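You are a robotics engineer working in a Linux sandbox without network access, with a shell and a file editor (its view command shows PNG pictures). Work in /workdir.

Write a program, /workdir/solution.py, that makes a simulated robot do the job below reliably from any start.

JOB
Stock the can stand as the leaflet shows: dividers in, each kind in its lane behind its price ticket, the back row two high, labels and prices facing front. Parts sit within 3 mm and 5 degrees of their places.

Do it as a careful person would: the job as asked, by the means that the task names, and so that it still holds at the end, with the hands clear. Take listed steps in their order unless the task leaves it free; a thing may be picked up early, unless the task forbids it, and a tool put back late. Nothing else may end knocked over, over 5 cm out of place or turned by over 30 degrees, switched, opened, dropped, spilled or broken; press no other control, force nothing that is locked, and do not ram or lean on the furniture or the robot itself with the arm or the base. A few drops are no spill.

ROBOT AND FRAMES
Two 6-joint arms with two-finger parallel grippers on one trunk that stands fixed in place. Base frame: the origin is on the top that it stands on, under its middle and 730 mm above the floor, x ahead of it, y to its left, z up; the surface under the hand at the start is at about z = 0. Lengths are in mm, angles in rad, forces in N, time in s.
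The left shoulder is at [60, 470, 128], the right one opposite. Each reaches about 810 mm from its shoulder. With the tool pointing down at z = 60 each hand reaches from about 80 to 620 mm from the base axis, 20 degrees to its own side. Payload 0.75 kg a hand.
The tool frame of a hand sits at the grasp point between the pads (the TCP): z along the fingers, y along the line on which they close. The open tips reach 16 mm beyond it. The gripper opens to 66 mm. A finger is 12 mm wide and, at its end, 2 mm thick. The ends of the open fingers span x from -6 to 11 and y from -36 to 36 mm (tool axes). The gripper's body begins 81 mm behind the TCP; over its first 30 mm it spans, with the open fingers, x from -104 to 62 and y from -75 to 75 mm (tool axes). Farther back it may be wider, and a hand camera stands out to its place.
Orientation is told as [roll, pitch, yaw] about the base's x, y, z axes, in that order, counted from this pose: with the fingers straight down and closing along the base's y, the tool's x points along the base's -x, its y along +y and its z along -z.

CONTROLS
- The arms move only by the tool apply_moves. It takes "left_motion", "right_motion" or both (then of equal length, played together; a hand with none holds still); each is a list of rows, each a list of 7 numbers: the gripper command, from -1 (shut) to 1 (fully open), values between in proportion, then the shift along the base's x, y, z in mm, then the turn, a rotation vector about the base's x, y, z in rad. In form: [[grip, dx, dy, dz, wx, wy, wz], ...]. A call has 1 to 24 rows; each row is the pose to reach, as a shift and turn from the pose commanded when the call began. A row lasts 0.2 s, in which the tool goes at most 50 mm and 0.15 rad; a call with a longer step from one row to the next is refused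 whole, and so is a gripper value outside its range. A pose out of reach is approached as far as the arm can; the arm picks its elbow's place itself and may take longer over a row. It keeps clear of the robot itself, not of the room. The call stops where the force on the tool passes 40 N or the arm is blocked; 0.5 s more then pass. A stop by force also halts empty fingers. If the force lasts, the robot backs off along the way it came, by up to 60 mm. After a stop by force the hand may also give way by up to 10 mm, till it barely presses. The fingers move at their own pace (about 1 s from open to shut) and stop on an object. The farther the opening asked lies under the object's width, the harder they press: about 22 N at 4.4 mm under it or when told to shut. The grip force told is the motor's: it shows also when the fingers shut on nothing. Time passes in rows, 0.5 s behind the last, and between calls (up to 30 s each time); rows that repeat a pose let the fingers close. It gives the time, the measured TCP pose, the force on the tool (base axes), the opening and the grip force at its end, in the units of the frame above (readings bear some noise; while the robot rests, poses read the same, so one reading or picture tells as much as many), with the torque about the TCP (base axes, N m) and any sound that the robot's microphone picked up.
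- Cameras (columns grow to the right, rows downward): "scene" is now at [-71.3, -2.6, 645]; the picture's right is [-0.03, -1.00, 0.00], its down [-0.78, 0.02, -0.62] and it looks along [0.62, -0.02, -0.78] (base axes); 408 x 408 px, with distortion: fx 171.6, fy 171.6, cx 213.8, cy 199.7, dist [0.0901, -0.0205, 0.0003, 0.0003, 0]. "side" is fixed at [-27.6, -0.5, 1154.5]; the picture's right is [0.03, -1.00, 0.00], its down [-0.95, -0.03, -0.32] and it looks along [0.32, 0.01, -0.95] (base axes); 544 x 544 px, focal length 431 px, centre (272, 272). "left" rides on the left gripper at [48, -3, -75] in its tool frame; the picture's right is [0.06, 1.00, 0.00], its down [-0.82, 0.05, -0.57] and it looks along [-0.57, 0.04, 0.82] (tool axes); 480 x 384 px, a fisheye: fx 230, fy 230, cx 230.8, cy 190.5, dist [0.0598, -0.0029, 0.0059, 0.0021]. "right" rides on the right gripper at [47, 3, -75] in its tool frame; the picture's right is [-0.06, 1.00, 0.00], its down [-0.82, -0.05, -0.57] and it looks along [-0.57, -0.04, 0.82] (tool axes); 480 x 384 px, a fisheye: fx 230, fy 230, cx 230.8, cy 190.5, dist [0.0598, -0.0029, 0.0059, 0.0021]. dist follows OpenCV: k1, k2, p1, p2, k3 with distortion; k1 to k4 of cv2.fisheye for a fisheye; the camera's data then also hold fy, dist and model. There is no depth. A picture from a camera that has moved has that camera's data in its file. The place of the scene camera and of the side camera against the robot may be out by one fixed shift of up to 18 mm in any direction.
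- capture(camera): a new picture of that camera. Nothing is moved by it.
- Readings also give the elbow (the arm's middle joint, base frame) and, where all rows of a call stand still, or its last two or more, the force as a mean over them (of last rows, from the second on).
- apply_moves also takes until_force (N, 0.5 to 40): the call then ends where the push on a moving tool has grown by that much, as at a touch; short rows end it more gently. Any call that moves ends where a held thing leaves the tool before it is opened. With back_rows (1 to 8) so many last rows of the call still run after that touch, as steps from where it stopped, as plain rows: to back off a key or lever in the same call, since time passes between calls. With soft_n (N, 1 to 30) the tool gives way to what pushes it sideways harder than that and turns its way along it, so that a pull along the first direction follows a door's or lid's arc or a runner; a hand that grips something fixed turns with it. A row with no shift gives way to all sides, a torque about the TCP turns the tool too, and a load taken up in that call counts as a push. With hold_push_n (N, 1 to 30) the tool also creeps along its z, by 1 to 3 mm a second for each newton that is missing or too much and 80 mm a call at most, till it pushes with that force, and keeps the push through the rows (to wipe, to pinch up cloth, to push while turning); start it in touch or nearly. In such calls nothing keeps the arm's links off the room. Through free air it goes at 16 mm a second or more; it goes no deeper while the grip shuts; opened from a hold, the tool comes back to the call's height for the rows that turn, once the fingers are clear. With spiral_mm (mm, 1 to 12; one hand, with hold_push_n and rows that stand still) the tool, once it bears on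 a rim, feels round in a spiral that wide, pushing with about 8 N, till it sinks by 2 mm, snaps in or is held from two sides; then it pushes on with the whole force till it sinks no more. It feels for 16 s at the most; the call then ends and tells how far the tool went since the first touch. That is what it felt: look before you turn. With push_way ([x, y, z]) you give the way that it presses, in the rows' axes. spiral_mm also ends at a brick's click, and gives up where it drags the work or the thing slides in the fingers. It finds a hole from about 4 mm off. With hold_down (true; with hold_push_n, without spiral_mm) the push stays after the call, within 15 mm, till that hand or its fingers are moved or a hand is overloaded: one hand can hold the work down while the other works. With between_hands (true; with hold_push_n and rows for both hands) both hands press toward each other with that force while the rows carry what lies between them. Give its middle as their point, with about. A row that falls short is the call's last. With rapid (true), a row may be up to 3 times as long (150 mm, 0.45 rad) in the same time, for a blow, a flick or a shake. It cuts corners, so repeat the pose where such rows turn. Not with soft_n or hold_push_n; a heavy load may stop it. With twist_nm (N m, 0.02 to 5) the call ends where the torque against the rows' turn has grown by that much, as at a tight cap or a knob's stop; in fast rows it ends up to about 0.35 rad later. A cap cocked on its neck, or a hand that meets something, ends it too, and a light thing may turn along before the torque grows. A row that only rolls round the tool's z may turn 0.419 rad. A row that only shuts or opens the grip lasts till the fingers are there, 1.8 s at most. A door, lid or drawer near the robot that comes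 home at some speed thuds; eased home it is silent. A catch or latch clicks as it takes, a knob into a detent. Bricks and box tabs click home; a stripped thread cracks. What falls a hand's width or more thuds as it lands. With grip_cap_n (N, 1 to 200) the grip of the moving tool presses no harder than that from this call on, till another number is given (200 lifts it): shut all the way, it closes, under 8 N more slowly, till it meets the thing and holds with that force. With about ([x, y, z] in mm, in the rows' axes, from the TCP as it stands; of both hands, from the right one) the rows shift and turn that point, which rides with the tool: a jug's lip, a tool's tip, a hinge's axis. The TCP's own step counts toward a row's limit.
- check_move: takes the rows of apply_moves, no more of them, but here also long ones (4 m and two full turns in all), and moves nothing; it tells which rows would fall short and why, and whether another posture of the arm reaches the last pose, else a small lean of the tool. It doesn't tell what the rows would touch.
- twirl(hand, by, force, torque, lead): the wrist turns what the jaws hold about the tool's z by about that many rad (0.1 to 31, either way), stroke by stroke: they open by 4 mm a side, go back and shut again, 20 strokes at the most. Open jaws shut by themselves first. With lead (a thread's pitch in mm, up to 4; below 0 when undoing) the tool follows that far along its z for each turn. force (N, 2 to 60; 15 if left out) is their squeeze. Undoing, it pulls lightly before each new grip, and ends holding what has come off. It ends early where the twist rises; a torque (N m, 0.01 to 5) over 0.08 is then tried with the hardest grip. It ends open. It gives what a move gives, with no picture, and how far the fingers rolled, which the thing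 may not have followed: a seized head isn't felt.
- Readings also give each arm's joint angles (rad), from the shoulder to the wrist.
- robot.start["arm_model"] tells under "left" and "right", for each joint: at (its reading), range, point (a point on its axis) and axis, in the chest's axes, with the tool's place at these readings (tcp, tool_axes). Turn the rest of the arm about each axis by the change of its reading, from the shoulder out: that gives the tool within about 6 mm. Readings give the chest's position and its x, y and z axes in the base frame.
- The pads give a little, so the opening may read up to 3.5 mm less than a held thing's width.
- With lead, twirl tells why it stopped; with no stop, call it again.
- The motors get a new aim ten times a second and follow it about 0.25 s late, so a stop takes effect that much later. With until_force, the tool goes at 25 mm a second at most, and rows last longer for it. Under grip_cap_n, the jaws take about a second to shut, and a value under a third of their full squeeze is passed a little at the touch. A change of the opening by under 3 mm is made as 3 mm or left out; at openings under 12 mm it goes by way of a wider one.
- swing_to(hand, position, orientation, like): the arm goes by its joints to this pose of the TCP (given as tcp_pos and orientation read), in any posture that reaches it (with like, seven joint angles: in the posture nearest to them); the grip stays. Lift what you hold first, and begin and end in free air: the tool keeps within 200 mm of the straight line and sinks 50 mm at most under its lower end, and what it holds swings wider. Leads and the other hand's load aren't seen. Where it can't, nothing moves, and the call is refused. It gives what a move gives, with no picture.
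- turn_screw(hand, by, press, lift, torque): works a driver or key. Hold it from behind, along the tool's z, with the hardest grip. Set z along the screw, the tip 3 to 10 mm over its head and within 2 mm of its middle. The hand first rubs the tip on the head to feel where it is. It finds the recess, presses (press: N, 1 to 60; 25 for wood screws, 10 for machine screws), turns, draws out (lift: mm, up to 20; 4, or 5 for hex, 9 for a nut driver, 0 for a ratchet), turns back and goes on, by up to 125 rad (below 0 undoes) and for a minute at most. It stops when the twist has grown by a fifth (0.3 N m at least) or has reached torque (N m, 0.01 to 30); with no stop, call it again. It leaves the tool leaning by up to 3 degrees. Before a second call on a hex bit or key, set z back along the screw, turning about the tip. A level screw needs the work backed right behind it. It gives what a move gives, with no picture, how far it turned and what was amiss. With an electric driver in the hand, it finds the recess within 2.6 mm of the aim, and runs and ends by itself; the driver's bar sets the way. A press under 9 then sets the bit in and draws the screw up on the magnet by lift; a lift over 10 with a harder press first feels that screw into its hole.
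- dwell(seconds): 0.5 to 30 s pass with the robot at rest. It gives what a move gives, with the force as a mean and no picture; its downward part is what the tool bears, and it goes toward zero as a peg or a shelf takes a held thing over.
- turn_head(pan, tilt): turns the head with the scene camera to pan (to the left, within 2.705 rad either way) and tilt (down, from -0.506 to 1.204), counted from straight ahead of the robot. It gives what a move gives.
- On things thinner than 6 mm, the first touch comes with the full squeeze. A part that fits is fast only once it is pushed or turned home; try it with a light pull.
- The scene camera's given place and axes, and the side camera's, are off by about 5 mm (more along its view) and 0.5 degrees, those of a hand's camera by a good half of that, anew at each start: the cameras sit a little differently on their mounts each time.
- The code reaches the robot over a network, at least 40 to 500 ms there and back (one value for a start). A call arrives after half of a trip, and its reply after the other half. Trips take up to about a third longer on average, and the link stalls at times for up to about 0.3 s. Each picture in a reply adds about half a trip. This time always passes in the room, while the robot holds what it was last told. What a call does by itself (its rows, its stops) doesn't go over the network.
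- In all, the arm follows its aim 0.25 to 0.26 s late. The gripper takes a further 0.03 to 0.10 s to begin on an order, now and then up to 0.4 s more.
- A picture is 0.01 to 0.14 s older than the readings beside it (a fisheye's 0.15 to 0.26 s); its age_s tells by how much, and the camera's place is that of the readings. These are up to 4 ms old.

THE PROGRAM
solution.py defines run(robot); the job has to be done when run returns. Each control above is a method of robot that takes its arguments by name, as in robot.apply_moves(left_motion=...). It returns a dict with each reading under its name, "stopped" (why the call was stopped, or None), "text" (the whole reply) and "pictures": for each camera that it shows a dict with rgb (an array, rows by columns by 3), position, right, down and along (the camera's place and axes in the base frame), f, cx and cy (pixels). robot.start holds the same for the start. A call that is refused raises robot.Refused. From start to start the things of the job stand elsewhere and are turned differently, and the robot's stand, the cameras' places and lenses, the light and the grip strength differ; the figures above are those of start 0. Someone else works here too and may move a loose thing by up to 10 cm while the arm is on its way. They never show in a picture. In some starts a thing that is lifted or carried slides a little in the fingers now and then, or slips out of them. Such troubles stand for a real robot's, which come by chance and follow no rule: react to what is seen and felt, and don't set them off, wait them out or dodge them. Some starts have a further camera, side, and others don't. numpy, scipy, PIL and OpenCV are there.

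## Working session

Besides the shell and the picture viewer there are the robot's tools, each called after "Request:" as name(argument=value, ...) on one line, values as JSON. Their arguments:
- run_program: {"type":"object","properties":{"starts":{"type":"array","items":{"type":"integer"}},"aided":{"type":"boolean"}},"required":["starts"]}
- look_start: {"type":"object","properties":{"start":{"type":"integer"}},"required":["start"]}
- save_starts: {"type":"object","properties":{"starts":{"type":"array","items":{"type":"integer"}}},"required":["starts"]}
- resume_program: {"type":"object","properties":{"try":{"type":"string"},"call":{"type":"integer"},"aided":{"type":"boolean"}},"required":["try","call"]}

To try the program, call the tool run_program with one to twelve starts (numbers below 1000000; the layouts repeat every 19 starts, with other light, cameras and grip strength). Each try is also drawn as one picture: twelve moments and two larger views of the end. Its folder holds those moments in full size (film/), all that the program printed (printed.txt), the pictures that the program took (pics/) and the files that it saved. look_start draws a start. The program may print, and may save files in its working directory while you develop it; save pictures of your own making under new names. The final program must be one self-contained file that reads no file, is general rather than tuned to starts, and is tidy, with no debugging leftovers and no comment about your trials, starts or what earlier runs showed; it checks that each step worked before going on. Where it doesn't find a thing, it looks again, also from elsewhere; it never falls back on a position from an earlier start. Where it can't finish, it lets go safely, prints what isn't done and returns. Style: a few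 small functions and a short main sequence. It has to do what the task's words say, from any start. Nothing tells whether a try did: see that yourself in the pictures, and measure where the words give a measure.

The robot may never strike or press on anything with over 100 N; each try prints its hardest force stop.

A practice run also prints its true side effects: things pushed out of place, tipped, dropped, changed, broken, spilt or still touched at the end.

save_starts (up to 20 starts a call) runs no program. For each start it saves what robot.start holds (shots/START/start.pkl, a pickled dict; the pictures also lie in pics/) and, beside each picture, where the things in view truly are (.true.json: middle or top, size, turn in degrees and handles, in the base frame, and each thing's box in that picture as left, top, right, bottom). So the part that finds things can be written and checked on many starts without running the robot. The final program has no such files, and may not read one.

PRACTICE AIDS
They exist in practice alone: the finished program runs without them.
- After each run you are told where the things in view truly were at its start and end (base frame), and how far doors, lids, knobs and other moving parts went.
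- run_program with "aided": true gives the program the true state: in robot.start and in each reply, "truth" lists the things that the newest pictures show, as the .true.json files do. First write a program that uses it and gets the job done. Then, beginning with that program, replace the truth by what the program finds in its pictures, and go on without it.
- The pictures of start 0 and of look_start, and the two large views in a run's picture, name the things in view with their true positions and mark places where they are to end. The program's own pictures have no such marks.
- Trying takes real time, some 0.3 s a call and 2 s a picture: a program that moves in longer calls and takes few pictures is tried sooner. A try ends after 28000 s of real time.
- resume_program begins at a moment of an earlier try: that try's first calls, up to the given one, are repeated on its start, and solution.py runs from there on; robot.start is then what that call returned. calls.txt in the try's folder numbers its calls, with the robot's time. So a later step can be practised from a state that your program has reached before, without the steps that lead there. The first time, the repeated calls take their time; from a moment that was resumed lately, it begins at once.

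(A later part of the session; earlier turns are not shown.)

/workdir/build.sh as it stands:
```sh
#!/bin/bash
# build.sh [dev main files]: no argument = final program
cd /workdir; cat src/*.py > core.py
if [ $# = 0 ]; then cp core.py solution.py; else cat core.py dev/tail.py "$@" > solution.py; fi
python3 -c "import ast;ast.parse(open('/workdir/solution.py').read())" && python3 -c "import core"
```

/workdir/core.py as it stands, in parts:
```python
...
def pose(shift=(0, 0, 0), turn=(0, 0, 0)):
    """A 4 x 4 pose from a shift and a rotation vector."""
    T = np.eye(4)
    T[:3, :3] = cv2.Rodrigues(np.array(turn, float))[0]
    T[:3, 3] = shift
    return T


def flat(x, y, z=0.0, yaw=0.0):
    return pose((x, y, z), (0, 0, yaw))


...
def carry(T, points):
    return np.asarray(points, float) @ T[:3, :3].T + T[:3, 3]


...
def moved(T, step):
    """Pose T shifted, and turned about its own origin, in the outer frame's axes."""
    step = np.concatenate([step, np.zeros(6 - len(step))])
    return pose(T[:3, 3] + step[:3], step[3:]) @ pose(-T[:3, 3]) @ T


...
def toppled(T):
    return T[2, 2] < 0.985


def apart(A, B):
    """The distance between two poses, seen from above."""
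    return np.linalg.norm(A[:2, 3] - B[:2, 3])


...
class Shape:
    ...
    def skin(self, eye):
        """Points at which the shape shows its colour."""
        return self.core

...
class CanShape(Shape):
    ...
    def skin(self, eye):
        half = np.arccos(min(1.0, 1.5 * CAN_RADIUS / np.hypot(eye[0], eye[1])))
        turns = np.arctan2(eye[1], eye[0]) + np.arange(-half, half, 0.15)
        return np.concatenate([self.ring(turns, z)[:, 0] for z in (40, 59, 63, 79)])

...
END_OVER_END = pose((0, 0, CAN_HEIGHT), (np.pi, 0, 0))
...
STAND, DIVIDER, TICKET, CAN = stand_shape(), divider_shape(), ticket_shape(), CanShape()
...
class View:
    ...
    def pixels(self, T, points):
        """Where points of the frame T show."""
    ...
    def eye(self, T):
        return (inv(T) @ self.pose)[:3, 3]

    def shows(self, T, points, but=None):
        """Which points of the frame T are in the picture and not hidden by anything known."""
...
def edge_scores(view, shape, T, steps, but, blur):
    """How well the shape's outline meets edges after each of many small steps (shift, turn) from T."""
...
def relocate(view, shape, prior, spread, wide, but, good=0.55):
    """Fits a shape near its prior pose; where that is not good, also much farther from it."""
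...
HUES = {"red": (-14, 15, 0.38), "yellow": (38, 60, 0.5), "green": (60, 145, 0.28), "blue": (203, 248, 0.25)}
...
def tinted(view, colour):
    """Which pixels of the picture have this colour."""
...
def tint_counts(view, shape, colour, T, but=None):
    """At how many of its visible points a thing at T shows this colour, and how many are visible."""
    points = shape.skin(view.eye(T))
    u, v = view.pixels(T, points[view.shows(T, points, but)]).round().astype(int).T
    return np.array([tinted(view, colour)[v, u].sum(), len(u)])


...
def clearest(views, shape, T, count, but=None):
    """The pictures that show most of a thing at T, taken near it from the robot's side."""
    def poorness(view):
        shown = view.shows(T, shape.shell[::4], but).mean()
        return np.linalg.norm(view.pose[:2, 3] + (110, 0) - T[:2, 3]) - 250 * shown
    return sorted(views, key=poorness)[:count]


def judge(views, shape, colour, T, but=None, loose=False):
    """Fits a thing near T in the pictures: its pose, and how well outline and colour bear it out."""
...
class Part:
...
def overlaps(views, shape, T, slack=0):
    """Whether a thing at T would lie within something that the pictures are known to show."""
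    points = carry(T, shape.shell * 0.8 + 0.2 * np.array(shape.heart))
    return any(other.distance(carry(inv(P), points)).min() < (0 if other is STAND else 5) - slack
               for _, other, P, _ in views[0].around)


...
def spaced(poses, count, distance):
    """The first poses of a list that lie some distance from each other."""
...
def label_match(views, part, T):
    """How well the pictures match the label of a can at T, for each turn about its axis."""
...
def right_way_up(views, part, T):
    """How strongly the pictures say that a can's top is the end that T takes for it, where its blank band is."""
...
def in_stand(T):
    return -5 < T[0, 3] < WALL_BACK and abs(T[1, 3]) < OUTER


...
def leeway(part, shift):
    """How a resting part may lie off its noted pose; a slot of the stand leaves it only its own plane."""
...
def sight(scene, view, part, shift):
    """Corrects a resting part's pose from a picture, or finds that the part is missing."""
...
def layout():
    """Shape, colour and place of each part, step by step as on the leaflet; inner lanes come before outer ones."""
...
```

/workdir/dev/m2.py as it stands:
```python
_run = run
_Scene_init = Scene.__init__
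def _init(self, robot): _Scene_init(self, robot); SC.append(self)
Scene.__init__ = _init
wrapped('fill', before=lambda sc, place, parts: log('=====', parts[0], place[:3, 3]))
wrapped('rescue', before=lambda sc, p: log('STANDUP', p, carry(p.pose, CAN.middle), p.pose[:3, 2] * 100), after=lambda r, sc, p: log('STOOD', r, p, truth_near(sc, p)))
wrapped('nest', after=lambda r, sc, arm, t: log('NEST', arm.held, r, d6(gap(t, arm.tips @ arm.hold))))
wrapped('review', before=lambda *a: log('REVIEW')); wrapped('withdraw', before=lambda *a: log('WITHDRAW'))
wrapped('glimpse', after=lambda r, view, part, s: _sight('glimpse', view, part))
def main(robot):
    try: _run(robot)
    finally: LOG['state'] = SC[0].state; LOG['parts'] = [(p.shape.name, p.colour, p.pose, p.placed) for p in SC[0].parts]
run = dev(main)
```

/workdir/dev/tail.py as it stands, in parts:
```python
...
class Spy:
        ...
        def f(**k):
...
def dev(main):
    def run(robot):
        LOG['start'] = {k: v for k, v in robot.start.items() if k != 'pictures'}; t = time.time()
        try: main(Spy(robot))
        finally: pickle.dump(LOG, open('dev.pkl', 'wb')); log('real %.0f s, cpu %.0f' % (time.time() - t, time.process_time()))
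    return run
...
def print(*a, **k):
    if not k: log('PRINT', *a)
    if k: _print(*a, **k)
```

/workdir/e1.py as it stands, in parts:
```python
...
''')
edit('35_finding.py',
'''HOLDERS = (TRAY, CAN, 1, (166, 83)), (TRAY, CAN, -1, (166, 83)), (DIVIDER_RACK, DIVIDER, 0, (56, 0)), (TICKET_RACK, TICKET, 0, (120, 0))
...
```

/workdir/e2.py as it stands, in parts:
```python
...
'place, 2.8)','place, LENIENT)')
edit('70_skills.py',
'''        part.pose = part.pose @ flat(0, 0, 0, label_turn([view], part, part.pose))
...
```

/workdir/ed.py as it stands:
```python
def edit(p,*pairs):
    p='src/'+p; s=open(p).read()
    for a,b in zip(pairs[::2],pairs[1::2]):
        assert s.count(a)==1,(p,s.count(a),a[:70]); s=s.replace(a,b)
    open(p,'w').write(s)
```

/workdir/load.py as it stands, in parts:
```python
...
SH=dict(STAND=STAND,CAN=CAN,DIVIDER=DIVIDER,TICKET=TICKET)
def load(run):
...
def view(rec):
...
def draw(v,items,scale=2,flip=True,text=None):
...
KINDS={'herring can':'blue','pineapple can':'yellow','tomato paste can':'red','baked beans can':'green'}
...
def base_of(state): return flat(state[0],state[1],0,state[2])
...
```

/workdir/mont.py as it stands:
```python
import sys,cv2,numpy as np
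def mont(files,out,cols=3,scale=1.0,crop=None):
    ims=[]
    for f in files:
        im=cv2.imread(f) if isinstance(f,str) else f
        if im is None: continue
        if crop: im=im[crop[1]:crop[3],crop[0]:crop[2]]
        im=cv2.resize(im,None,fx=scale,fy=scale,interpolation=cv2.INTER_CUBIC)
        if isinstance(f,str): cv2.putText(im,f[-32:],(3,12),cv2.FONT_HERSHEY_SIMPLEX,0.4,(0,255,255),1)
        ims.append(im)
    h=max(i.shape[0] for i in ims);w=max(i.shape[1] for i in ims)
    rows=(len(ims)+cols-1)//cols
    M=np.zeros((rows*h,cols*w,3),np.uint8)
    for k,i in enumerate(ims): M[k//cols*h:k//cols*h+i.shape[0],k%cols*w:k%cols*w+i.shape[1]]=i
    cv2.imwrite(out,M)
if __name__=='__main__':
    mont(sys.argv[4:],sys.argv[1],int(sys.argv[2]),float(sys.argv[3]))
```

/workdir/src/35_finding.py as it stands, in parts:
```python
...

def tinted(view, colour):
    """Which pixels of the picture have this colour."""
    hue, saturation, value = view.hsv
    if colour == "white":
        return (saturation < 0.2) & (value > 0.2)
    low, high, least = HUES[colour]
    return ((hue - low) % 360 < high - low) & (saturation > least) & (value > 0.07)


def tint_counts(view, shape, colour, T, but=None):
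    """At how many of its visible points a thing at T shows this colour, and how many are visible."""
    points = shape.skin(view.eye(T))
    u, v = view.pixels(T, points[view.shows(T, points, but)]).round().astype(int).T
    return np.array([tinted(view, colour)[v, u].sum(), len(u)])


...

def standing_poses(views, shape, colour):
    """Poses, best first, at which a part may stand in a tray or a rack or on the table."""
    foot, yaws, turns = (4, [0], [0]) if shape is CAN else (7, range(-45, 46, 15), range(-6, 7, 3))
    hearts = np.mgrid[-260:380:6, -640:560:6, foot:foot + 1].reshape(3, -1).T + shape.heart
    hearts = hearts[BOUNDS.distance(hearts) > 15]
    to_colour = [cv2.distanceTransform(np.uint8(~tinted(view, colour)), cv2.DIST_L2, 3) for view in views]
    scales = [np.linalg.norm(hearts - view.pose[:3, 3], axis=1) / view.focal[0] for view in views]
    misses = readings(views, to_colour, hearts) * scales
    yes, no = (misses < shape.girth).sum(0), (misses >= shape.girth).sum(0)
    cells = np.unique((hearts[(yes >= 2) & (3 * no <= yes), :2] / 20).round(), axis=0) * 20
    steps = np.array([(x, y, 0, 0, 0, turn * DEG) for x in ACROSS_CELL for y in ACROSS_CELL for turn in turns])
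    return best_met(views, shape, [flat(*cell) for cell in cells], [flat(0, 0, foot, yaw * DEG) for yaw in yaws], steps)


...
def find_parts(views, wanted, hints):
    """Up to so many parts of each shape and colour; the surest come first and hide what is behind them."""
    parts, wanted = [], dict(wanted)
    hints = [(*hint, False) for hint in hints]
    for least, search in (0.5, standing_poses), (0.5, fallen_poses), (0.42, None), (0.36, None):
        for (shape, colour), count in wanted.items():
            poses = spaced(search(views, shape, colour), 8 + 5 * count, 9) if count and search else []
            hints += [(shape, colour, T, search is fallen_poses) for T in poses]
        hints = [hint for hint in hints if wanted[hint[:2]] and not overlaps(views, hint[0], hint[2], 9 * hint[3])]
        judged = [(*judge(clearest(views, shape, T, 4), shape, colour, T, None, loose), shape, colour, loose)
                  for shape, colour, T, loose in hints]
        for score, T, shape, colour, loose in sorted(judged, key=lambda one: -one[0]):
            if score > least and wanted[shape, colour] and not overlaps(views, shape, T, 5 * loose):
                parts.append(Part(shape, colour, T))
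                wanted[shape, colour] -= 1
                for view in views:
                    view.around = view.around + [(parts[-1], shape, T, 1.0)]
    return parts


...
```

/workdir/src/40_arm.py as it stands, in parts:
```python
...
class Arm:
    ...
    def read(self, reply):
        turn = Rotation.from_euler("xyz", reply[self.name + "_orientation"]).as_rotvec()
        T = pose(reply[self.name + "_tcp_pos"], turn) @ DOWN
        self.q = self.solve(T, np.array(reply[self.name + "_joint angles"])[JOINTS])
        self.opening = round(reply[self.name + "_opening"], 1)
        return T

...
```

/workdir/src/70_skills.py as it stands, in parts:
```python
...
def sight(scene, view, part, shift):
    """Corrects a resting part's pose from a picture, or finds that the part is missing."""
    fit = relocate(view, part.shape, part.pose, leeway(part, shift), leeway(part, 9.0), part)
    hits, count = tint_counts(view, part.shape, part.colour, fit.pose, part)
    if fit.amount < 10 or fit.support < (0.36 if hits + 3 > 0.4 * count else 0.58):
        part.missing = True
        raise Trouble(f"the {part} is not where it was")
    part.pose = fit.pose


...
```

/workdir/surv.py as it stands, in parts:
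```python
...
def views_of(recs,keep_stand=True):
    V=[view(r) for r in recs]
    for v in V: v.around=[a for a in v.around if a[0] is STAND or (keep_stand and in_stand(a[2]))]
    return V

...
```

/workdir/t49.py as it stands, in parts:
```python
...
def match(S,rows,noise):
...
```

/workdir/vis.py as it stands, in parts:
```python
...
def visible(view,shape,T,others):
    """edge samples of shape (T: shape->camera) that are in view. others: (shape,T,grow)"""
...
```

View /workdir/runs/034_start79/film.png

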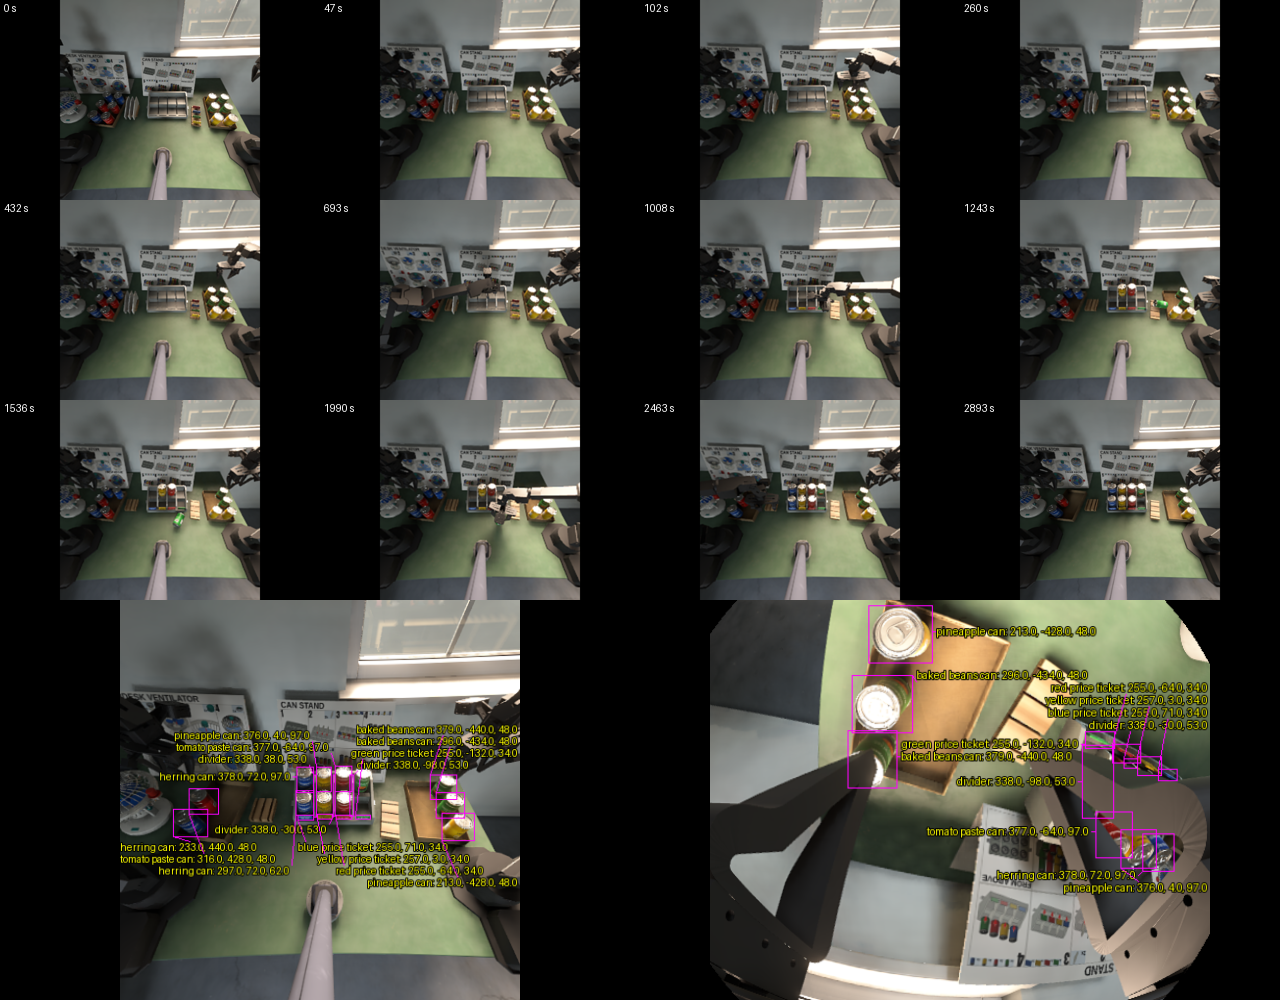

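```bash
cd /workdir && cat surv.py | head -30; grep -E "found green" runs/034_start79/dev.txt runs/034_start72/dev.txt | cut -c6-110 | head -40; grep -E "sight green can" runs/034_start79/dev.txt runs/034_start72/dev.txt | cut -c6-100
```

```text
from load import *
import re
def surveys(run):
    """[(call, views, base)] of all surveys of a run"""
    L=load('runs/'+run); txt=open(f'runs/{run}/dev.txt').read()
    calls=sorted({int(c) for c in re.findall(r'\[(\d+) \d+s\]  found',txt)}); R=[r for r in L['views'] if 'mount' in r]
    return L,[(c,[r for r in R if r['call']<=c][-16:]) for c in calls]
def views_of(recs,keep_stand=True):
    V=[view(r) for r in recs]
    for v in V: v.around=[a for a in v.around if a[0] is STAND or (keep_stand and in_stand(a[2]))]
    return V

_judge,_find,_SC=core.judge,core.find_parts,{}
def _j(*a):
    r=_judge(*a); _SC[r[1].tobytes()]=r[0]; return r
def find_parts(*a):
    P=_find(*a)
    for p in P: p.score=_SC[p.pose.tobytes()]
    return P
core.judge=_j
034_start79/dev.txt:[61 119s]  found green can 0.53 [  55.5 -321.8    5.3  -32. ] 
034_start79/dev.txt:[61 119s]  found green ticket 0.51 [  -3.6 -206.6    3.9   -9.3] 
034_start79/dev.txt:[104 227s]  found green ticket 0.61 [  -2.  -200.3    4.9   -9.7] 
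034_start79/dev.txt:[104 227s]  found green can 0.52 [  55.1 -321.8    5.4  -33. ] 
034_start79/dev.txt:[104 227s]  found green can 0.40 [  49.7 -404.8    5.3  -28. ] 
034_start79/dev.txt:[147 334s]  found green ticket 0.66 [  -2.2 -200.1    2.9  -10. ] 
034_start79/dev.txt:[147 334s]  found green can 0.52 [  55.9 -321.1    5.4  -31. ] 
034_start79/dev.txt:[190 442s]  found green ticket 0.76 [  -1.8 -200.5    1.9  -10.1] 
034_start79/dev.txt:[190 442s]  found green can 0.51 [  54.9 -321.8    5.4  -33. ] 
034_start79/dev.txt:[190 442s]  found green can 0.45 [  49.8 -404.6    5.2  -28. ] 
034_start79/dev.txt:[523 1243s]  found green can 0.60 [  42.3 -196.4   57.1  -65.3] LYING [  39.7 -239.  
034_start79/dev.txt:[523 1243s]  found green can 0.40 [  50.4 -405.2    5.1  -27. ] 
034_start79/dev.txt:[566 1351s]  found green can 0.59 [  43.2 -196.7   54.9  -67.2] LYING [  39.9 -239.6 
034_start79/dev.txt:[609 1458s]  found green can 0.58 [  42.3 -196.3   57.9  -65.2] LYING [  39.8 -238.9 
034_start79/dev.txt:[675 1618s]  found green can 0.61 [-33.9 -98.8  26.2  15.8] LYING [-72.2 -77.2  25.7]
034_start79/dev.txt:[722 1734s]  found green can 0.65 [-110.1  -55.    25.1  -23.5] LYING [-71.9 -76.8  2
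034_start79/dev.txt:[809 1941s]  found green can 0.60 [ -73.8  -80.     0.  -125. ] 
034_start79/dev.txt:[1054 2521s]  found green can 0.43 [  50.1 -405.1    5.   -27. ] 
034_start79/dev.txt:[1054 2521s]  found green can 0.56 [ 132.  -410.7    5.8  -53. ] 
034_start79/dev.txt:[1099 2633s]  found green can 0.38 [  50.  -405.4    5.3  -27. ] 
034_start79/dev.txt:[1144 2746s]  found green can 0.41 [  50.2 -405.7    5.4  -27. ] 
034_start72/dev.txt:[61 107s]  found green can 0.53 [ 113.2 -398.1    4.4  -43. ] 
034_start72/dev.txt:[61 107s]  found green can 0.58 [  34.5 -408.5    5.6  -15.3] 
034_start72/dev.txt:[61 107s]  found green can 0.57 [  22.9 -324.3    5.3  -20.8] 
034_start72/dev.txt:[104 207s]  found green can 0.56 [ 113.1 -398.1    4.7  -43. ] 
034_start72/dev.txt:[104 207s]  found green can 0.54 [  21.7 -324.8    4.7  -21. ] 
034_start72/dev.txt:[104 207s]  found green ticket 0.54 [  54.7 -220.9    7.1    1.7] 
034_start72/dev.txt:[104 207s]  found green can 0.53 [  34.  -408.7    5.7  -15.3] 
034_start72/dev.txt:[561 1240s]  found green can 0.55 [  33.9 -409.3    5.8  -16.3] 
034_start72/dev.txt:[561 1240s]  found green can 0.53 [  21.7 -325.     4.6  -21. ] 
034_start72/dev.txt:[606 1335s]  found green can 0.55 [  33.7 -409.5    5.4  -16.3] 
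034_start72/dev.txt:[606 1335s]  found green can 0.52 [  23.7 -323.8    5.5  -19.8] 
034_start72/dev.txt:[651 1440s]  found green can 0.55 [  33.1 -409.3    5.7  -17.3] 
034_start72/dev.txt:[651 1440s]  found green can 0.51 [  21.3 -325.3    4.2  -22. ] 
034_start72/dev.txt:[696 1535s]  found green can 0.55 [  33.4 -409.6    5.3  -16.3] 
034_start72/dev.txt:[696 1535s]  found green can 0.55 [  22.3 -325.1    4.8  -21. ] 
034_start79/dev.txt:[468 1139s]  sight green can True sup 0.51 amt 91 tint [48 68] pose [  57.3
034_start79/dev.txt:[470 1143s]  sight green can True sup 0.60 amt 108 tint [17 40] pose [  56.
034_start79/dev.txt:[613 1494s]  sight green can True sup 0.69 amt 112 tint [34 72] pose [  42.
034_start79/dev.txt:[632 1541s]  sight green can False sup 0.53 amt 99 tint [19 56] pose [ -33.
034_start79/dev.txt:[680 1658s]  sight green can False sup 0.47 amt 104 tint [20 60] pose [ -33
034_start79/dev.txt:[727 1774s]  sight green can True sup 0.62 amt 102 tint [59 64] pose [-110.
034_start79/dev.txt:[748 1818s]  sight green can True sup 0.81 amt 92 tint [53 56] pose [-51.6 
034_start79/dev.txt:[812 1980s]  sight green can True sup 0.65 amt 91 tint [61 68] pose [ -75. 
034_start79/dev.txt:[814 1983s]  sight green can True sup 0.61 amt 110 tint [39 44] pose [ -74.
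034_start79/dev.txt:[832 2024s]  sight green can True sup 0.57 amt 72 tint [36 44] pose [ 130.3
034_start79/dev.txt:[1056 2555s]  sight green can False sup 0.48 amt 74 tint [16 60] pose [ 132
034_start79/dev.txt:[1101 2667s]  sight green can False sup 0.56 amt 73 tint [10 60] pose [  50
034_start79/dev.txt:[1146 2779s]  sight green can False sup 0.56 amt 72 tint [12 59] pose [  50
034_start72/dev.txt:[425 982s]  sight green can True sup 0.60 amt 74 tint [56 63] pose [ 112.6 
034_start72/dev.txt:[427 985s]  sight green can True sup 0.58 amt 107 tint [46 52] pose [ 112.1
034_start72/dev.txt:[446 1021s]  sight green can True sup 0.54 amt 78 tint [60 68] pose [ 131.1
034_start72/dev.txt:[518 1169s]  sight green can False sup 0.33 amt 90 tint [65 68] pose [  33.
034_start72/dev.txt:[563 1264s]  sight green can False sup 0.36 amt 90 tint [65 68] pose [  32.
034_start72/dev.txt:[608 1368s]  sight green can False sup 0.35 amt 90 tint [66 72] pose [  33.
034_start72/dev.txt:[653 1464s]  sight green can False sup 0.35 amt 90 tint [66 68] pose [  32.
034_start72/dev.txt:[698 1568s]  sight green can True sup 0.53 amt 74 tint [63 68] pose [  23.9
034_start72/dev.txt:[700 1572s]  sight green can True sup 0.55 amt 107 tint [38 48] pose [  22.
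034_start72/dev.txt:[717 1604s]  sight green can True sup 0.53 amt 74 tint [61 68] pose [  51.6
034_start72/dev.txt:[817 1803s]  sight green can True sup 0.39 amt 91 tint [64 72] pose [  32.8
034_start72/dev.txt:[819 1806s]  sight green can True sup 0.46 amt 123 tint [54 60] pose [  32.
034_start72/dev.txt:[829 1826s]  sight green can glimpse sup 0.68 amt 40 tint [45 60] pose [ 13
034_start72/dev.txt:[837 1839s]  sight green can True sup 0.58 amt 75 tint [64 72] pose [132.4 
```

```bash
cd /workdir && cat fits2.py; cat > t94.py <<'E'
from load import *
import sys
ims=[]
for a in sys.argv[1:]:
    run,call=a.split(':'); L=load('runs/'+run); r=next(r for r in L['views'] if r['call']==int(call)); v=view(r); f=r['fits'][-1]
    im=draw(v,[(SH[f['shape']],f['pose'],(255,0,255))],scale=1,text='%s %.2f'%(a,f['support']))
    m=np.zeros(v.rgb.shape,np.uint8)
    for c,col in (('green',(0,200,0)),('yellow',(0,220,220)),('red',(0,0,220)),('blue',(220,0,0))): m[tinted(v,c)]=col
    u,w=v.pixels(f['pose'],CAN.skin(v.eye(f['pose']))).round().astype(int).T
    print(a,'white',r['white']*100,'hue',np.percentile(v.hsv[0][w,u],[10,30,50,70,90]),'sat',np.percentile(v.hsv[1][w,u]*100,[10,50,90]),'val',np.percentile(v.hsv[2][w,u]*100,[10,50,90]))
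    ims.append(np.vstack([im,m[::-1,::-1]]))
cv2.imwrite('v/a.png',np.hstack(ims))
E
python3 t94.py 034_start79:1101 034_start79:632 034_start72:518
```

```text
# fits2.py run:call ... : draws the last part fit of these calls
from load import *
from mont import mont
import sys
ims=[]; LL={}
for a in sys.argv[1:]:
    run,call=a.split(':'); L=LL.get(run) or LL.setdefault(run,load('runs/'+run))
    r=next(r for r in L['views'] if r['call']==int(call)); v=view(r)
    it=[(SH[f['shape']],f['pose'],(255,0,255)) for f in r['fits'] if f['shape'] in('CAN','DIVIDER','TICKET')][-1:]
    im=draw(v,it,2)[120:768,260:740].copy(); cv2.putText(im,a,(3,14),0,0.5,(0,255,255)); ims.append(im)
mont(ims,'v/a.png',4,0.8)
034_start79:1101 white [104.8 103.7  91.5] hue [44.7 54.2 59.6 67.2 80.9] sat [16.6 26.1 37. ] val [27.4 39.7 59.9]
034_start79:632 white [107.5 102.2  90.3] hue [118.7 123.7 198.8 225.7 227.5] sat [ 7.3 12.8 48.1] val [ 88.   96.2 106.6]
034_start72:518 white [ 98.4 103.2  98.4] hue [ 80.2 104.3 113.6 121.4 123.8] sat [36.3 59.  67. ] val [23.5 28.4 37.8]
```

View /workdir/v/a.png

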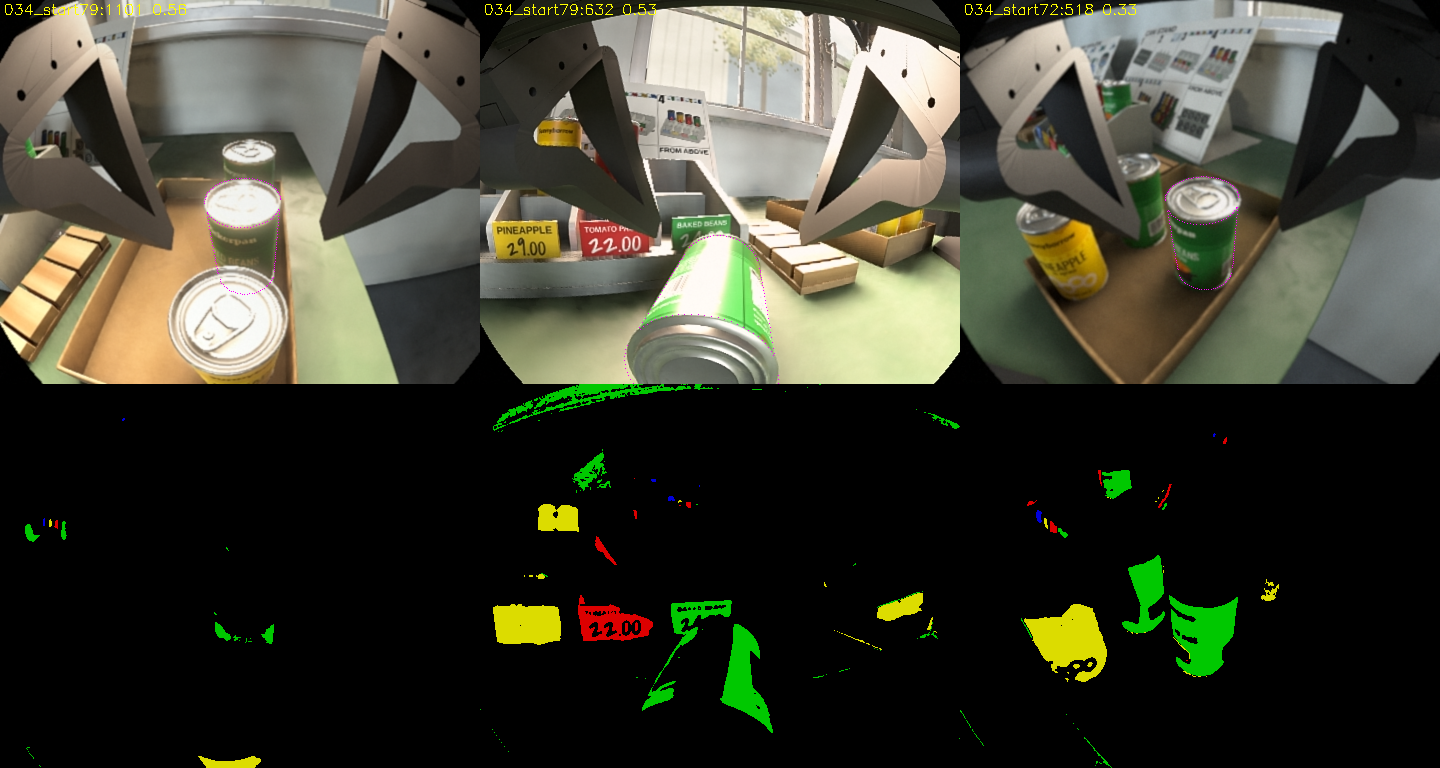

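```bash
cd /workdir && cat > t95.py <<'E'
# sight(): support, strict and pale colour share; for the real part and for decoys (empty spots, near misses)
from load import *
import re,sys
def shares(v,shape,colour,T):
    pts=shape.skin(v.eye(T)); u,w=v.pixels(T,pts[v.shows(T,pts)]).round().astype(int).T
    h,s,val=(x[w,u] for x in v.hsv)
    if colour=='white': a=(s<.2)&(val>.2); return a.sum(),a.sum(),len(u)
    lo,hi,le=HUES[colour]; a=((h-lo)%360<hi-lo)&(s>le)&(val>.07); b=((h-lo+12)%360<hi-lo+24)&(s>le/2)&(val>.07)|(val>.93)
    return a.sum(),b.sum(),len(u)
out=[]; rng=np.random.default_rng(1)
for run in sorted(sum([glob.glob('runs/%s_*'%r) for r in ('029','032','034')],[]))[int(sys.argv[1])::2]:
    L=load(run); byc={r['call']:r for r in L['views']}
    for l in open(run+'/dev.txt'):
        m=re.match(r'\[(\d+) .*sight (\w+) (\w+) (True|False) sup (\S+) amt (\S+).*pose \[([^\]]*)\] step',l)
        if not m: continue
        r=byc[int(m[1])]; v=view(r); f=r['fits'][-1]; T=f['pose']; shape=SH[m[3].upper()]
        own=min(v.around[1:],key=lambda a:np.linalg.norm((a[2]-f['prior'])[:3,3])); v.around=[a for a in v.around if a is not own]
        out.append(('real',run[5:],int(m[1]),m[2],m[3],m[4],f['support'],f['amount'],*shares(v,shape,m[2],T),'TRUE' in l))
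        if shape is CAN and not in_stand(T) and rng.random()<.5:
            a=rng.uniform(0,7); d=rng.choice([25,40,70]); P=moved(T,(d*np.cos(a),d*np.sin(a),0)); part=Part(shape,m[2],P)
            if overlaps([v],shape,P): continue
            g=relocate(v,shape,P,leeway(part,4.0),leeway(part,9.0),part)
            if apart(g.pose,T)>4: out.append(('decoy%d'%d,run[5:],int(m[1]),m[2],m[3],'',g.support,g.amount,*shares(v,shape,m[2],g.pose),False))
pickle.dump(out,open('t95_%s.pkl'%sys.argv[1],'wb'))
E
export OMP_NUM_THREADS=1 OPENBLAS_NUM_THREADS=1; (python3 t95.py 0 & python3 t95.py 1; wait) && python3 - <<'E'
import pickle,numpy as np
np.set_printoptions(precision=2,suppress=True,linewidth=170)
o=sum([pickle.load(open('/workdir/t95_%d.pkl'%i,'rb')) for i in (0,1)],[])
for kind,name in (('real','can'),('real','divider'),('real','ticket'),('decoy25','can'),('decoy40','can'),('decoy70','can')):
    r=[x for x in o if x[0]==kind and x[4]==name and x[7]>=10]; a=np.array([(x[6],(x[8]+3)/(x[10]+3),(x[9]+3)/(x[10]+3)) for x in r])
    q=[0,1,5,50] if kind=='real' else [50,90,99,100]
    print(kind,name,len(r),'sup',np.percentile(a[:,0],q),'strict',np.percentile(a[:,1],q),'pale',np.percentile(a[:,2],q))
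print('weak real:')
for x in o:
    if x[0]=='real' and (x[5]=='False' or x[6]<.42 or (x[8]+3<.4*x[10])): print('  ',*x[1:6],'%.2f %d'%x[6:8],x[8:])
print('strong decoys:',[(x[0][5:],x[3][0],round(float(x[6]),2),int(x[8]),int(x[9]),x[10]) for x in o if x[0]!='real' and x[7]>=10 and x[6]+.3*min(1,(x[8]+3)/(x[10]+3)/.6)>.58])
E
```

```text
real can 1136 sup [0.11 0.44 0.53 0.68] strict [0.15 0.52 0.79 0.94] pale [0.2  0.87 0.92 1.  ]
real divider 312 sup [0.58 0.71 0.78 0.89] strict [0.78 0.98 1.   1.  ] pale [0.78 0.98 1.   1.  ]
real ticket 291 sup [0.55 0.57 0.66 0.81] strict [0.6  0.67 0.72 1.  ] pale [0.86 0.95 0.97 1.  ]
decoy25 can 1 sup [0.13 0.13 0.13 0.13] strict [0.24 0.24 0.24 0.24] pale [0.63 0.63 0.63 0.63]
decoy40 can 101 sup [0.13 0.2  0.27 0.43] strict [0.19 0.46 1.   1.  ] pale [0.3  0.97 1.   1.  ]
decoy70 can 90 sup [0.11 0.2  0.31 0.33] strict [0.06 0.21 1.   1.  ] pale [0.11 1.   1.   1.  ]
weak real:
   032_start60 725 blue can False 0.12 94 (np.int64(8), np.int64(12), 72, False)
   034_start72 518 green can False 0.33 90 (np.int64(65), np.int64(68), 68, True)
   034_start72 563 green can False 0.36 89 (np.int64(65), np.int64(67), 68, True)
   034_start72 608 green can False 0.35 89 (np.int64(66), np.int64(70), 72, True)
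   034_start72 653 green can False 0.35 89 (np.int64(66), np.int64(67), 68, True)
   034_start72 817 green can True 0.39 91 (np.int64(64), np.int64(69), 72, True)
   034_start76 572 red can False 0.17 93 (np.int64(17), np.int64(22), 72, False)
   034_start79 632 green can False 0.53 98 (np.int64(19), np.int64(54), 56, False)
   034_start79 680 green can False 0.47 103 (np.int64(20), np.int64(59), 60, False)
   034_start79 1056 green can False 0.48 74 (np.int64(16), np.int64(55), 60, True)
   034_start79 1101 green can False 0.56 73 (np.int64(10), np.int64(52), 60, True)
   034_start79 1146 green can False 0.56 72 (np.int64(12), np.int64(51), 59, True)
   034_start73 849 green can True 0.42 92 (np.int64(63), np.int64(66), 68, True)
   034_start73 851 green can True 0.39 118 (np.int64(45), np.int64(50), 56, True)
   034_start77 669 green can True 0.42 89 (np.int64(68), np.int64(72), 72, False)
   034_start80 689 red can False 0.11 93 (np.int64(25), np.int64(26), 72, False)
strong decoys: [('70', 'b', 0.33, 0, 0, 0)]
```

```bash
cd /workdir && cat > e3.py <<'E'
from ed import edit
edit('35_finding.py',
'''def tinted(view, colour):
    """Which pixels of the picture have this colour."""
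''','''def tinted(view, colour, glare=False):
    """Which pixels of the picture have this colour, or may have it under a glare that washes it out."""
''',
'''    low, high, least = HUES[colour]
    return ((hue - low) % 360 < high - low) & (saturation > least) & (value > 0.07)
''','''    low, high, least = HUES[colour]
    if glare:
        return ((hue - low + 12) % 360 < high - low + 24) & (saturation > least / 2) & (value > 0.07) | (value > 0.93)
    return ((hue - low) % 360 < high - low) & (saturation > least) & (value > 0.07)
''',
'''    """At how many of its visible points a thing at T shows this colour, and how many are visible."""
''','''    """At how many of its points a thing at T shows this colour (washed out: a third), and how many are visible."""
''',
'''    return np.array([tinted(view, colour)[v, u].sum(), len(u)])
''','''    return np.array([(2 * tinted(view, colour)[v, u].sum() + tinted(view, colour, True)[v, u].sum()) / 3, len(u)])
''',
'''def standing_poses(views, shape, colour):
''','''def standing_poses(views, shape, colour, glare=False):
''',
'np.uint8(~tinted(view, colour)), cv2','np.uint8(~tinted(view, colour, glare)), cv2',
'''    for least, search in (0.5, standing_poses), (0.5, fallen_poses), (0.42, None), (0.36, None):
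''','''    washed_out = functools.partial(standing_poses, glare=True)
    for least, search in (0.5, standing_poses), (0.5, fallen_poses), (0.42, washed_out), (0.36, None):
''')
edit('70_skills.py',
'''    if fit.amount < 10 or fit.support < (0.36 if hits + 3 > 0.4 * count else 0.58):
''','''    if fit.amount < 10 or fit.support < np.interp(hits / (count + 3), (0, 0.35, 0.85), (0.55, 0.4, 0.28)):
''')
E
python3 e3.py && ./build.sh dev/m2.py && cat > t96.py <<'E'
# offline: all surveys of given runs (20 views each); parts found against the truth
from surv import *
import time,sys
for run in sys.argv[1:]:
    run,*only=run.split(':')
    L=load('runs/'+run); txt=open(f'runs/{run}/dev.txt').read(); R=[r for r in L['views'] if 'mount' in r]
    calls=sorted({int(c) for c in re.findall(r'\[(\d+) \d+s\]  found',txt)})
    for call in [calls[int(i)] for i in only[0].split(',')] if only else calls:
        recs=[r for r in R if r['call']<=call][-20:]; V=views_of(recs); t=time.time()
        for v in V: v.around=[a for a in v.around if not toppled(a[2])]
        wanted=collections.Counter((s,c) for s,c,_ in layout()); wanted.subtract((a[1],a[0][0]) for a in V[0].around[1:])
        P=find_parts(V,wanted,layout()); base=base_of(recs[-1]['state']); old=re.findall(r'\[%d \d+s\]  found (\w+) (\w+) (\S+) \[([^\]]*)'%call,txt)
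        odd=[p for p in P if p.score<.5 or not any(o[0]==p.colour and np.linalg.norm(np.array(o[3].split()[:2],float)-p.pose[:2,3])<8 for o in old)]
        print(run,call,'%.0fs'%(time.time()-t),len(P),'of',sum(wanted.values()),*['| %s %.2f %s'%(p,p.score,carry(p.pose,p.shape.middle).round()) for p in odd],flush=True)
E
export OMP_NUM_THREADS=1 OPENBLAS_NUM_THREADS=1; (python3 t96.py 034_start79:0,1,2,3,4,5,6 > o1.txt & python3 t96.py 034_start79:10,11,12,13,14,15 034_start72:0,1 > o2.txt; wait); cat o1.txt o2.txt
```

```text
034_start79 61 104s 18 of 19 | green can 0.51 [  49. -404.   49.] | green can 0.60 [ 133. -410.   50.]
034_start79 104 104s 19 of 19 | green can 0.60 [ 132. -411.   49.] | yellow ticket 0.41 [ -48. -209.   27.]
034_start79 147 121s 19 of 19 | green can 0.44 [  50. -404.   49.] | red ticket 0.43 [  76. -216.   26.] | green can 0.59 [ 132. -410.   49.] | yellow ticket 0.39 [ -43. -192.   26.]
034_start79 190 70s 19 of 19 | green can 0.61 [ 132. -410.   49.]
034_start79 523 56s 10 of 10 | green can 0.60 [  40. -239.   47.] | green can 0.59 [ 132. -411.   49.]
034_start79 566 54s 9 of 10 | green can 0.59 [  40. -240.   46.] | green can 0.42 [  50. -405.   49.]
034_start79 609 53s 10 of 10 | green can 0.58 [  40. -239.   47.] | green can 0.58 [  50. -405.   49.] | green can 0.59 [ 132. -410.   49.]
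034_start79 968 51s 5 of 5 | green can 0.53 [  50. -405.   49.] | green can 0.59 [ 132. -411.   49.]
034_start79 1011 54s 4 of 5 | green can 0.41 [  49. -405.   49.]
034_start79 1054 30s 5 of 5
034_start79 1099 54s 5 of 5 | green can 0.50 [  50. -405.   49.] | green can 0.59 [ 132. -410.   50.]
034_start79 1144 51s 5 of 5 | green can 0.61 [ 133. -411.   50.]
034_start79 1189 55s 4 of 5 | green can 0.42 [  49. -405.   49.]
034_start72 61 132s 18 of 19 | blue ticket 0.47 [  95. -218.   27.]
034_start72 104 59s 19 of 19
```

```bash
cd /workdir && awk '/yellow can \[ *51/{f=1} f' runs/034_start73/dev.txt | grep -E "PLAN|sight|PRINT|=====|LET_GO| dip|label" | sed -n '1,200p' | grep -B1 -E "PLAN|sight|PRINT|=====|LET_GO" | grep -vE "^--|LET_GO" | awk -F'[][ ]' '$2>540 && $2<850' | sed -E 's/ +/ /g; s/\[ /[/g; s/ [0-9]+s\]/]/; s/step \[[^]]*\]//; s/did \[[^]]*\]//; s/tint \[[^]]*\]//' | cut -c1-130 | grep -v "label 0" | head -60
```

```text
[541] PLAN yellow can right head 0 tilt 135 from [-35.2 -455.4 92.5 0.1] to [-75. -124. 26.5 69.3]
[544] sight yellow can True sup 0.70 amt 79  pose [-37.9 -454.5 92.6 163. 76. 0.7]  TRUE [261. -535. 48.] yaw 47 tilt 0 z 4.0
[566] dip 8.9  at [-76.2 -125.2 27.5 -69.5 71.9 70.2] Fz 1.3
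[570] PLAN yellow can right head 0 tilt 50 from [-76.2 -125.2 26.5 61.9] to [-75. -80. 0. 90.]
[572] sight yellow can True sup 0.77 amt 116  pose [-80.1 -125.3 25.4 -72.9 62. 61.5]  TRUE [217. -161. 27.] yaw 269 tilt 90 z 0.0
[588] dip 11.3  at [-77.6 -82. -0. 0.7 1.3 90. ] Fz 4.9
[634] label 1 match 0.59
[636] PLAN yellow can right head 0 tilt 135 from [-78.5 -83.8 86.4 0. ] to [-75. -124. 26.5 69.3]
[638] sight yellow can True sup 0.74 amt 79  pose [-79. -82.5 88.9 -137.4 115.2 -0.1]  TRUE [218. -163. 44.] yaw -81 tilt 180 z 0.
[654] dip 9.0  at [-76.1 -124. 27.6 -69.7 70.8 69.5] Fz 7.8
[658] PLAN yellow can right head 0 tilt 50 from [-76.1 -124. 26.5 61.9] to [-75. -80. 0. 90.]
[660] sight yellow can True sup 0.77 amt 116  pose [-73.2 -126.1 26.3 -74. 61.4 62.4]  TRUE [223. -162. 27.] yaw -90 tilt 90 z -4.
[664] PRINT the yellow can is not in the right hand
[709] label -99 match 0.71
[711] PLAN yellow can right head 0 tilt 58 from [-46.1 -124.2 28.4 58.1] to [-75. -80. 0. 90.]
[713] sight yellow can True sup 0.80 amt 114  pose [-46.2 -123.3 26.7 -81.3 52.4 59. ]  TRUE [246. -159. 27.] yaw -84 tilt 90 z -3
[731] dip 7.7  at [-75.4 -79.7 0. 0.6 0.8 90.2] Fz 6.2
[777] label 1 match 0.61
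[777] ===== yellow can [51.4 34.1 17.4]
[777] PLAN yellow can right head 15 tilt 10 from [-75.9 -81.4 0.7 13. ] to [51.4 34.1 17.4 0. ]
[779] sight yellow can True sup 0.71 amt 93  pose [-76.2 -80.9 0.4 0. 0. 13. ]  TRUE [221. -161. 44.] yaw 13 tilt 0 z 0.0
[781] sight yellow can True sup 0.73 amt 111  pose [-76.2 -81.2 -0.1 0. 0.1 13. ]  TRUE [221. -161. 44.] yaw 13 tilt 0 z 0.0
[794] dip 5.8  at [51.9 34.1 18.1 0.2 -0. 0. ] Fz 4.1
[799] sight yellow can True sup 0.68 amt 87  pose [52.6 33.9 17.5 0. -0. 0. ]  TRUE [349. -46. 62.] yaw 0 tilt 0 z 18.0
[799] ===== red can [51.4 -34.1 17.4]
[799] PLAN red can left head -45 tilt 10 from [44.4 371.1 4.9 1. ] to [-75. 80. 0. 0.]
[802] sight red can True sup 0.74 amt 91  pose [45.2 370.5 3.5 0. -0.2 1. ]  TRUE [341. 291. 48.] yaw 1 tilt 0 z 4.0
[804] sight red can True sup 0.72 amt 108  pose [45.1 370.9 3. -0. -0.2 1. ]  TRUE [341. 291. 48.] yaw 1 tilt 0 z 4.0
[819] dip 9.2  at [-75.5 80.4 -0.4 0.7 0.2 0. ] Fz 1.7
[824] sight red can True sup 0.76 amt 92  pose [-74.8 80.4 -0.6 -0. 0. 0. ]  TRUE [221. 1. 44.] yaw 0 tilt 0 z 0.0
[824] PLAN red can right head 60 tilt 20 from [-75.2 80.7 -0.6 0. ] to [51.4 -34.1 17.4 0. ]
[827] sight red can True sup 0.72 amt 92  pose [-75.2 81.3 -0.4 0. 0. 0. ]  TRUE [221. 1. 44.] yaw 0 tilt 0 z 0.0
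[829] sight red can True sup 0.71 amt 119  pose [-75.5 80.7 -0. 0.1 -0. 0. ]  TRUE [221. 1. 44.] yaw 0 tilt 0 z 0.0
[842] dip 3.6  at [51.4 -34.8 19. -0.5 0.8 0. ] Fz 6.5
[847] sight red can True sup 0.73 amt 76  pose [50.8 -34. 17.6 -0. -0. 0. ]  TRUE [347. -115. 62.] yaw -3 tilt 0 z 18.0
[847] label -2 match 0.81
[847] ===== green can [51.4 -102.3 17.4]
[847] PLAN green can right head 60 tilt 20 from [50.5 -446.9 4.9 -14. ] to [51.4 -102.3 17.4 0. ]
[849] sight green can True sup 0.42 amt 93  pose [49.7 -446.7 4. -1.4 -0.5 -14. ]  TRUE [346. -525. 48.] yaw -16 tilt 0 z 4.0
[849] label -2 match 0.77
```

```bash
cd /workdir && cat > t97.py <<'E'
from surv import *
import time,sys
run='034_start79'; L=load('runs/'+run); R=[r for r in L['views'] if 'mount' in r]
for call in 566,1011,61:
    V=views_of([r for r in R if r['call']<=call][-20:]); T=flat(132,-410.5,5) if call>61 else flat(55.5,-321.8,5)
    for v in V: v.around=[a for a in v.around if not toppled(a[2])]
    for glare in 0,1:
        t=time.time(); P=standing_poses(V,CAN,'green',glare); S=spaced(P,99,9)
        print(call,glare,'%.0fs'%(time.time()-t),len(P),len(S),'rank',[(i,round(apart(U,T))) for i,U in enumerate(S) if apart(U,T)<12][:3])
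    near=clearest(V,CAN,T,4); print('  judge %.2f'%judge(near,CAN,'green',T)[0],[tint_counts(v,CAN,'green',T) for v in near],[round(edge_scores(v,CAN,T,np.zeros((1,6)),None,2.0)[0],3) for v in near])
E
python3 t97.py; cat > t98.py <<'E'
# margins of the upside-down test for upright cans in surveys
from surv import *
import sys
out=[]
for run in sorted(sum([glob.glob('runs/%s_*'%r) for r in ('031','032','034')],[]))[int(sys.argv[1])::2]:
    L=load(run); txt=open(run+'/dev.txt').read(); R=[r for r in L['views'] if 'mount' in r]
    for call in sorted({int(c) for c in re.findall(r'\[(\d+) \d+s\]  found',txt)})[:7]:
        recs=[r for r in R if r['call']<=call][-20:]; V=views_of(recs); base=base_of(recs[-1]['state']); P=[]
        tr=[t for r in recs for t in r['truth'] or [] if t['name'] in KINDS]
        for c,p,rest in re.findall(r'\[%d \d+s\]  found (\w+) can \S+ \[([^\]]*)\](.*)'%call,txt):
            p=np.array(p.split(),float)
            if 'LYING' in rest:
                mid,ax=[np.array(x.split(),float) for x in re.findall(r'\[([^\]]*)\]',rest)]
                if abs(ax[2])<98: continue
                p=np.r_[mid[:2],mid[2]-44,0]
            P.append(Part(CAN,c,flat(*p[:3])))
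        for v in V: v.around=v.around+[(p,CAN,p.pose,1.0) for p in P]
        for p in P:
            t=[t for t in tr if np.linalg.norm(carry(base,t['centre'])-carry(p.pose,CAN.middle))<15]
            out.append((run[5:],call,p.colour,p.pose[:2,3].round(),t[0]['tilt'] if t else None,t[0]['yaw']+90 if t else None,right_way_up(V,p,p.pose@END_OVER_END)-right_way_up(V,p,p.pose),label_match(V,p,p.pose).max(),label_match(V,p,p.pose@END_OVER_END).max()))
pickle.dump(out,open('t98_%s.pkl'%sys.argv[1],'wb'))
E
export OMP_NUM_THREADS=1 OPENBLAS_NUM_THREADS=1; (python3 t98.py 0 & python3 t98.py 1; wait) && python3 - <<'E'
import pickle,numpy as np
o=sum([pickle.load(open('/workdir/t98_%d.pkl'%i,'rb')) for i in (0,1)],[])
print(len(o),np.percentile([x[6] for x in o],[50,90,99]))
for x in sorted(o,key=lambda x:-x[6])[:16]: print(*x[:6],'%.2f up %.2f flipped %.2f'%x[6:])
print([x for x in o if x[4] and x[4]>150].__len__())
E
```

```text
566 0 3s 98 78 rank []
566 1 16s 547 99 rank [(6, 2)]
  judge 0.28 [array([16., 56.]), array([22.7, 72. ]), array([0., 0.]), array([13., 76.])] [np.float32(0.252), np.float32(0.242), np.float32(0.245), np.float32(0.19)]
1011 0 4s 99 74 rank [(0, 2)]
1011 1 19s 537 99 rank [(4, 1)]
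  judge 0.27 [array([11., 56.]), array([24.7, 72. ]), array([0., 0.]), array([13.3, 76. ])] [np.float32(0.259), np.float32(0.234), np.float32(0.241), np.float32(0.187)]
61 0 2s 111 90 rank [(0, 2)]
61 1 8s 563 99 rank [(8, 2)]
  judge 0.53 [array([35.7, 76. ]), array([42., 68.]), array([48., 68.]), array([41.7, 56. ])] [np.float32(0.239), np.float32(0.285), np.float32(0.247), np.float32(0.251)]
925 [-1.10488681 -0.46760408  0.07971171]
034_start73 634 yellow [-78. -84.] 180 -81.0 1.84 up 0.34 flipped 0.76
034_start73 539 yellow [ -35. -456.] 0 47.0 0.39 up 0.47 flipped 0.33
034_start79 190 yellow [ -33. -399.] 0 30.0 0.30 up 0.67 flipped 0.49
034_start79 609 yellow [ -33. -400.] 0 30.0 0.26 up 0.65 flipped 0.51
034_start79 147 yellow [ -28. -316.] None None 0.18 up 0.67 flipped 0.39
034_start79 147 blue [-14. 470.] 0 25.0 0.14 up 0.57 flipped 0.41
034_start79 566 blue [-14. 470.] 0 25.0 0.13 up 0.58 flipped 0.37
034_start79 61 yellow [ -28. -316.] None None 0.12 up 0.65 flipped 0.45
034_start79 104 blue [-14. 470.] 0 25.0 0.11 up 0.59 flipped 0.47
032_start58 407 blue [-48. 455.] 0 27.0 0.08 up 0.40 flipped 0.44
034_start79 104 yellow [ -33. -399.] 0 30.0 0.07 up 0.62 flipped 0.46
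031_start50 535 green [ 102. -439.] 0 -13.0 0.07 up 0.51 flipped 0.46
034_start80 61 green [ 293. -429.] 0 -53.0 0.05 up 0.24 flipped 0.16
034_start79 566 yellow [ -27. -316.] None None 0.05 up 0.73 flipped 0.41
034_start79 523 blue [-14. 470.] 0 25.0 0.05 up 0.58 flipped 0.44
032_start56 907 red [130. -36.] None None 0.00 up 0.00 flipped 0.00
1
```

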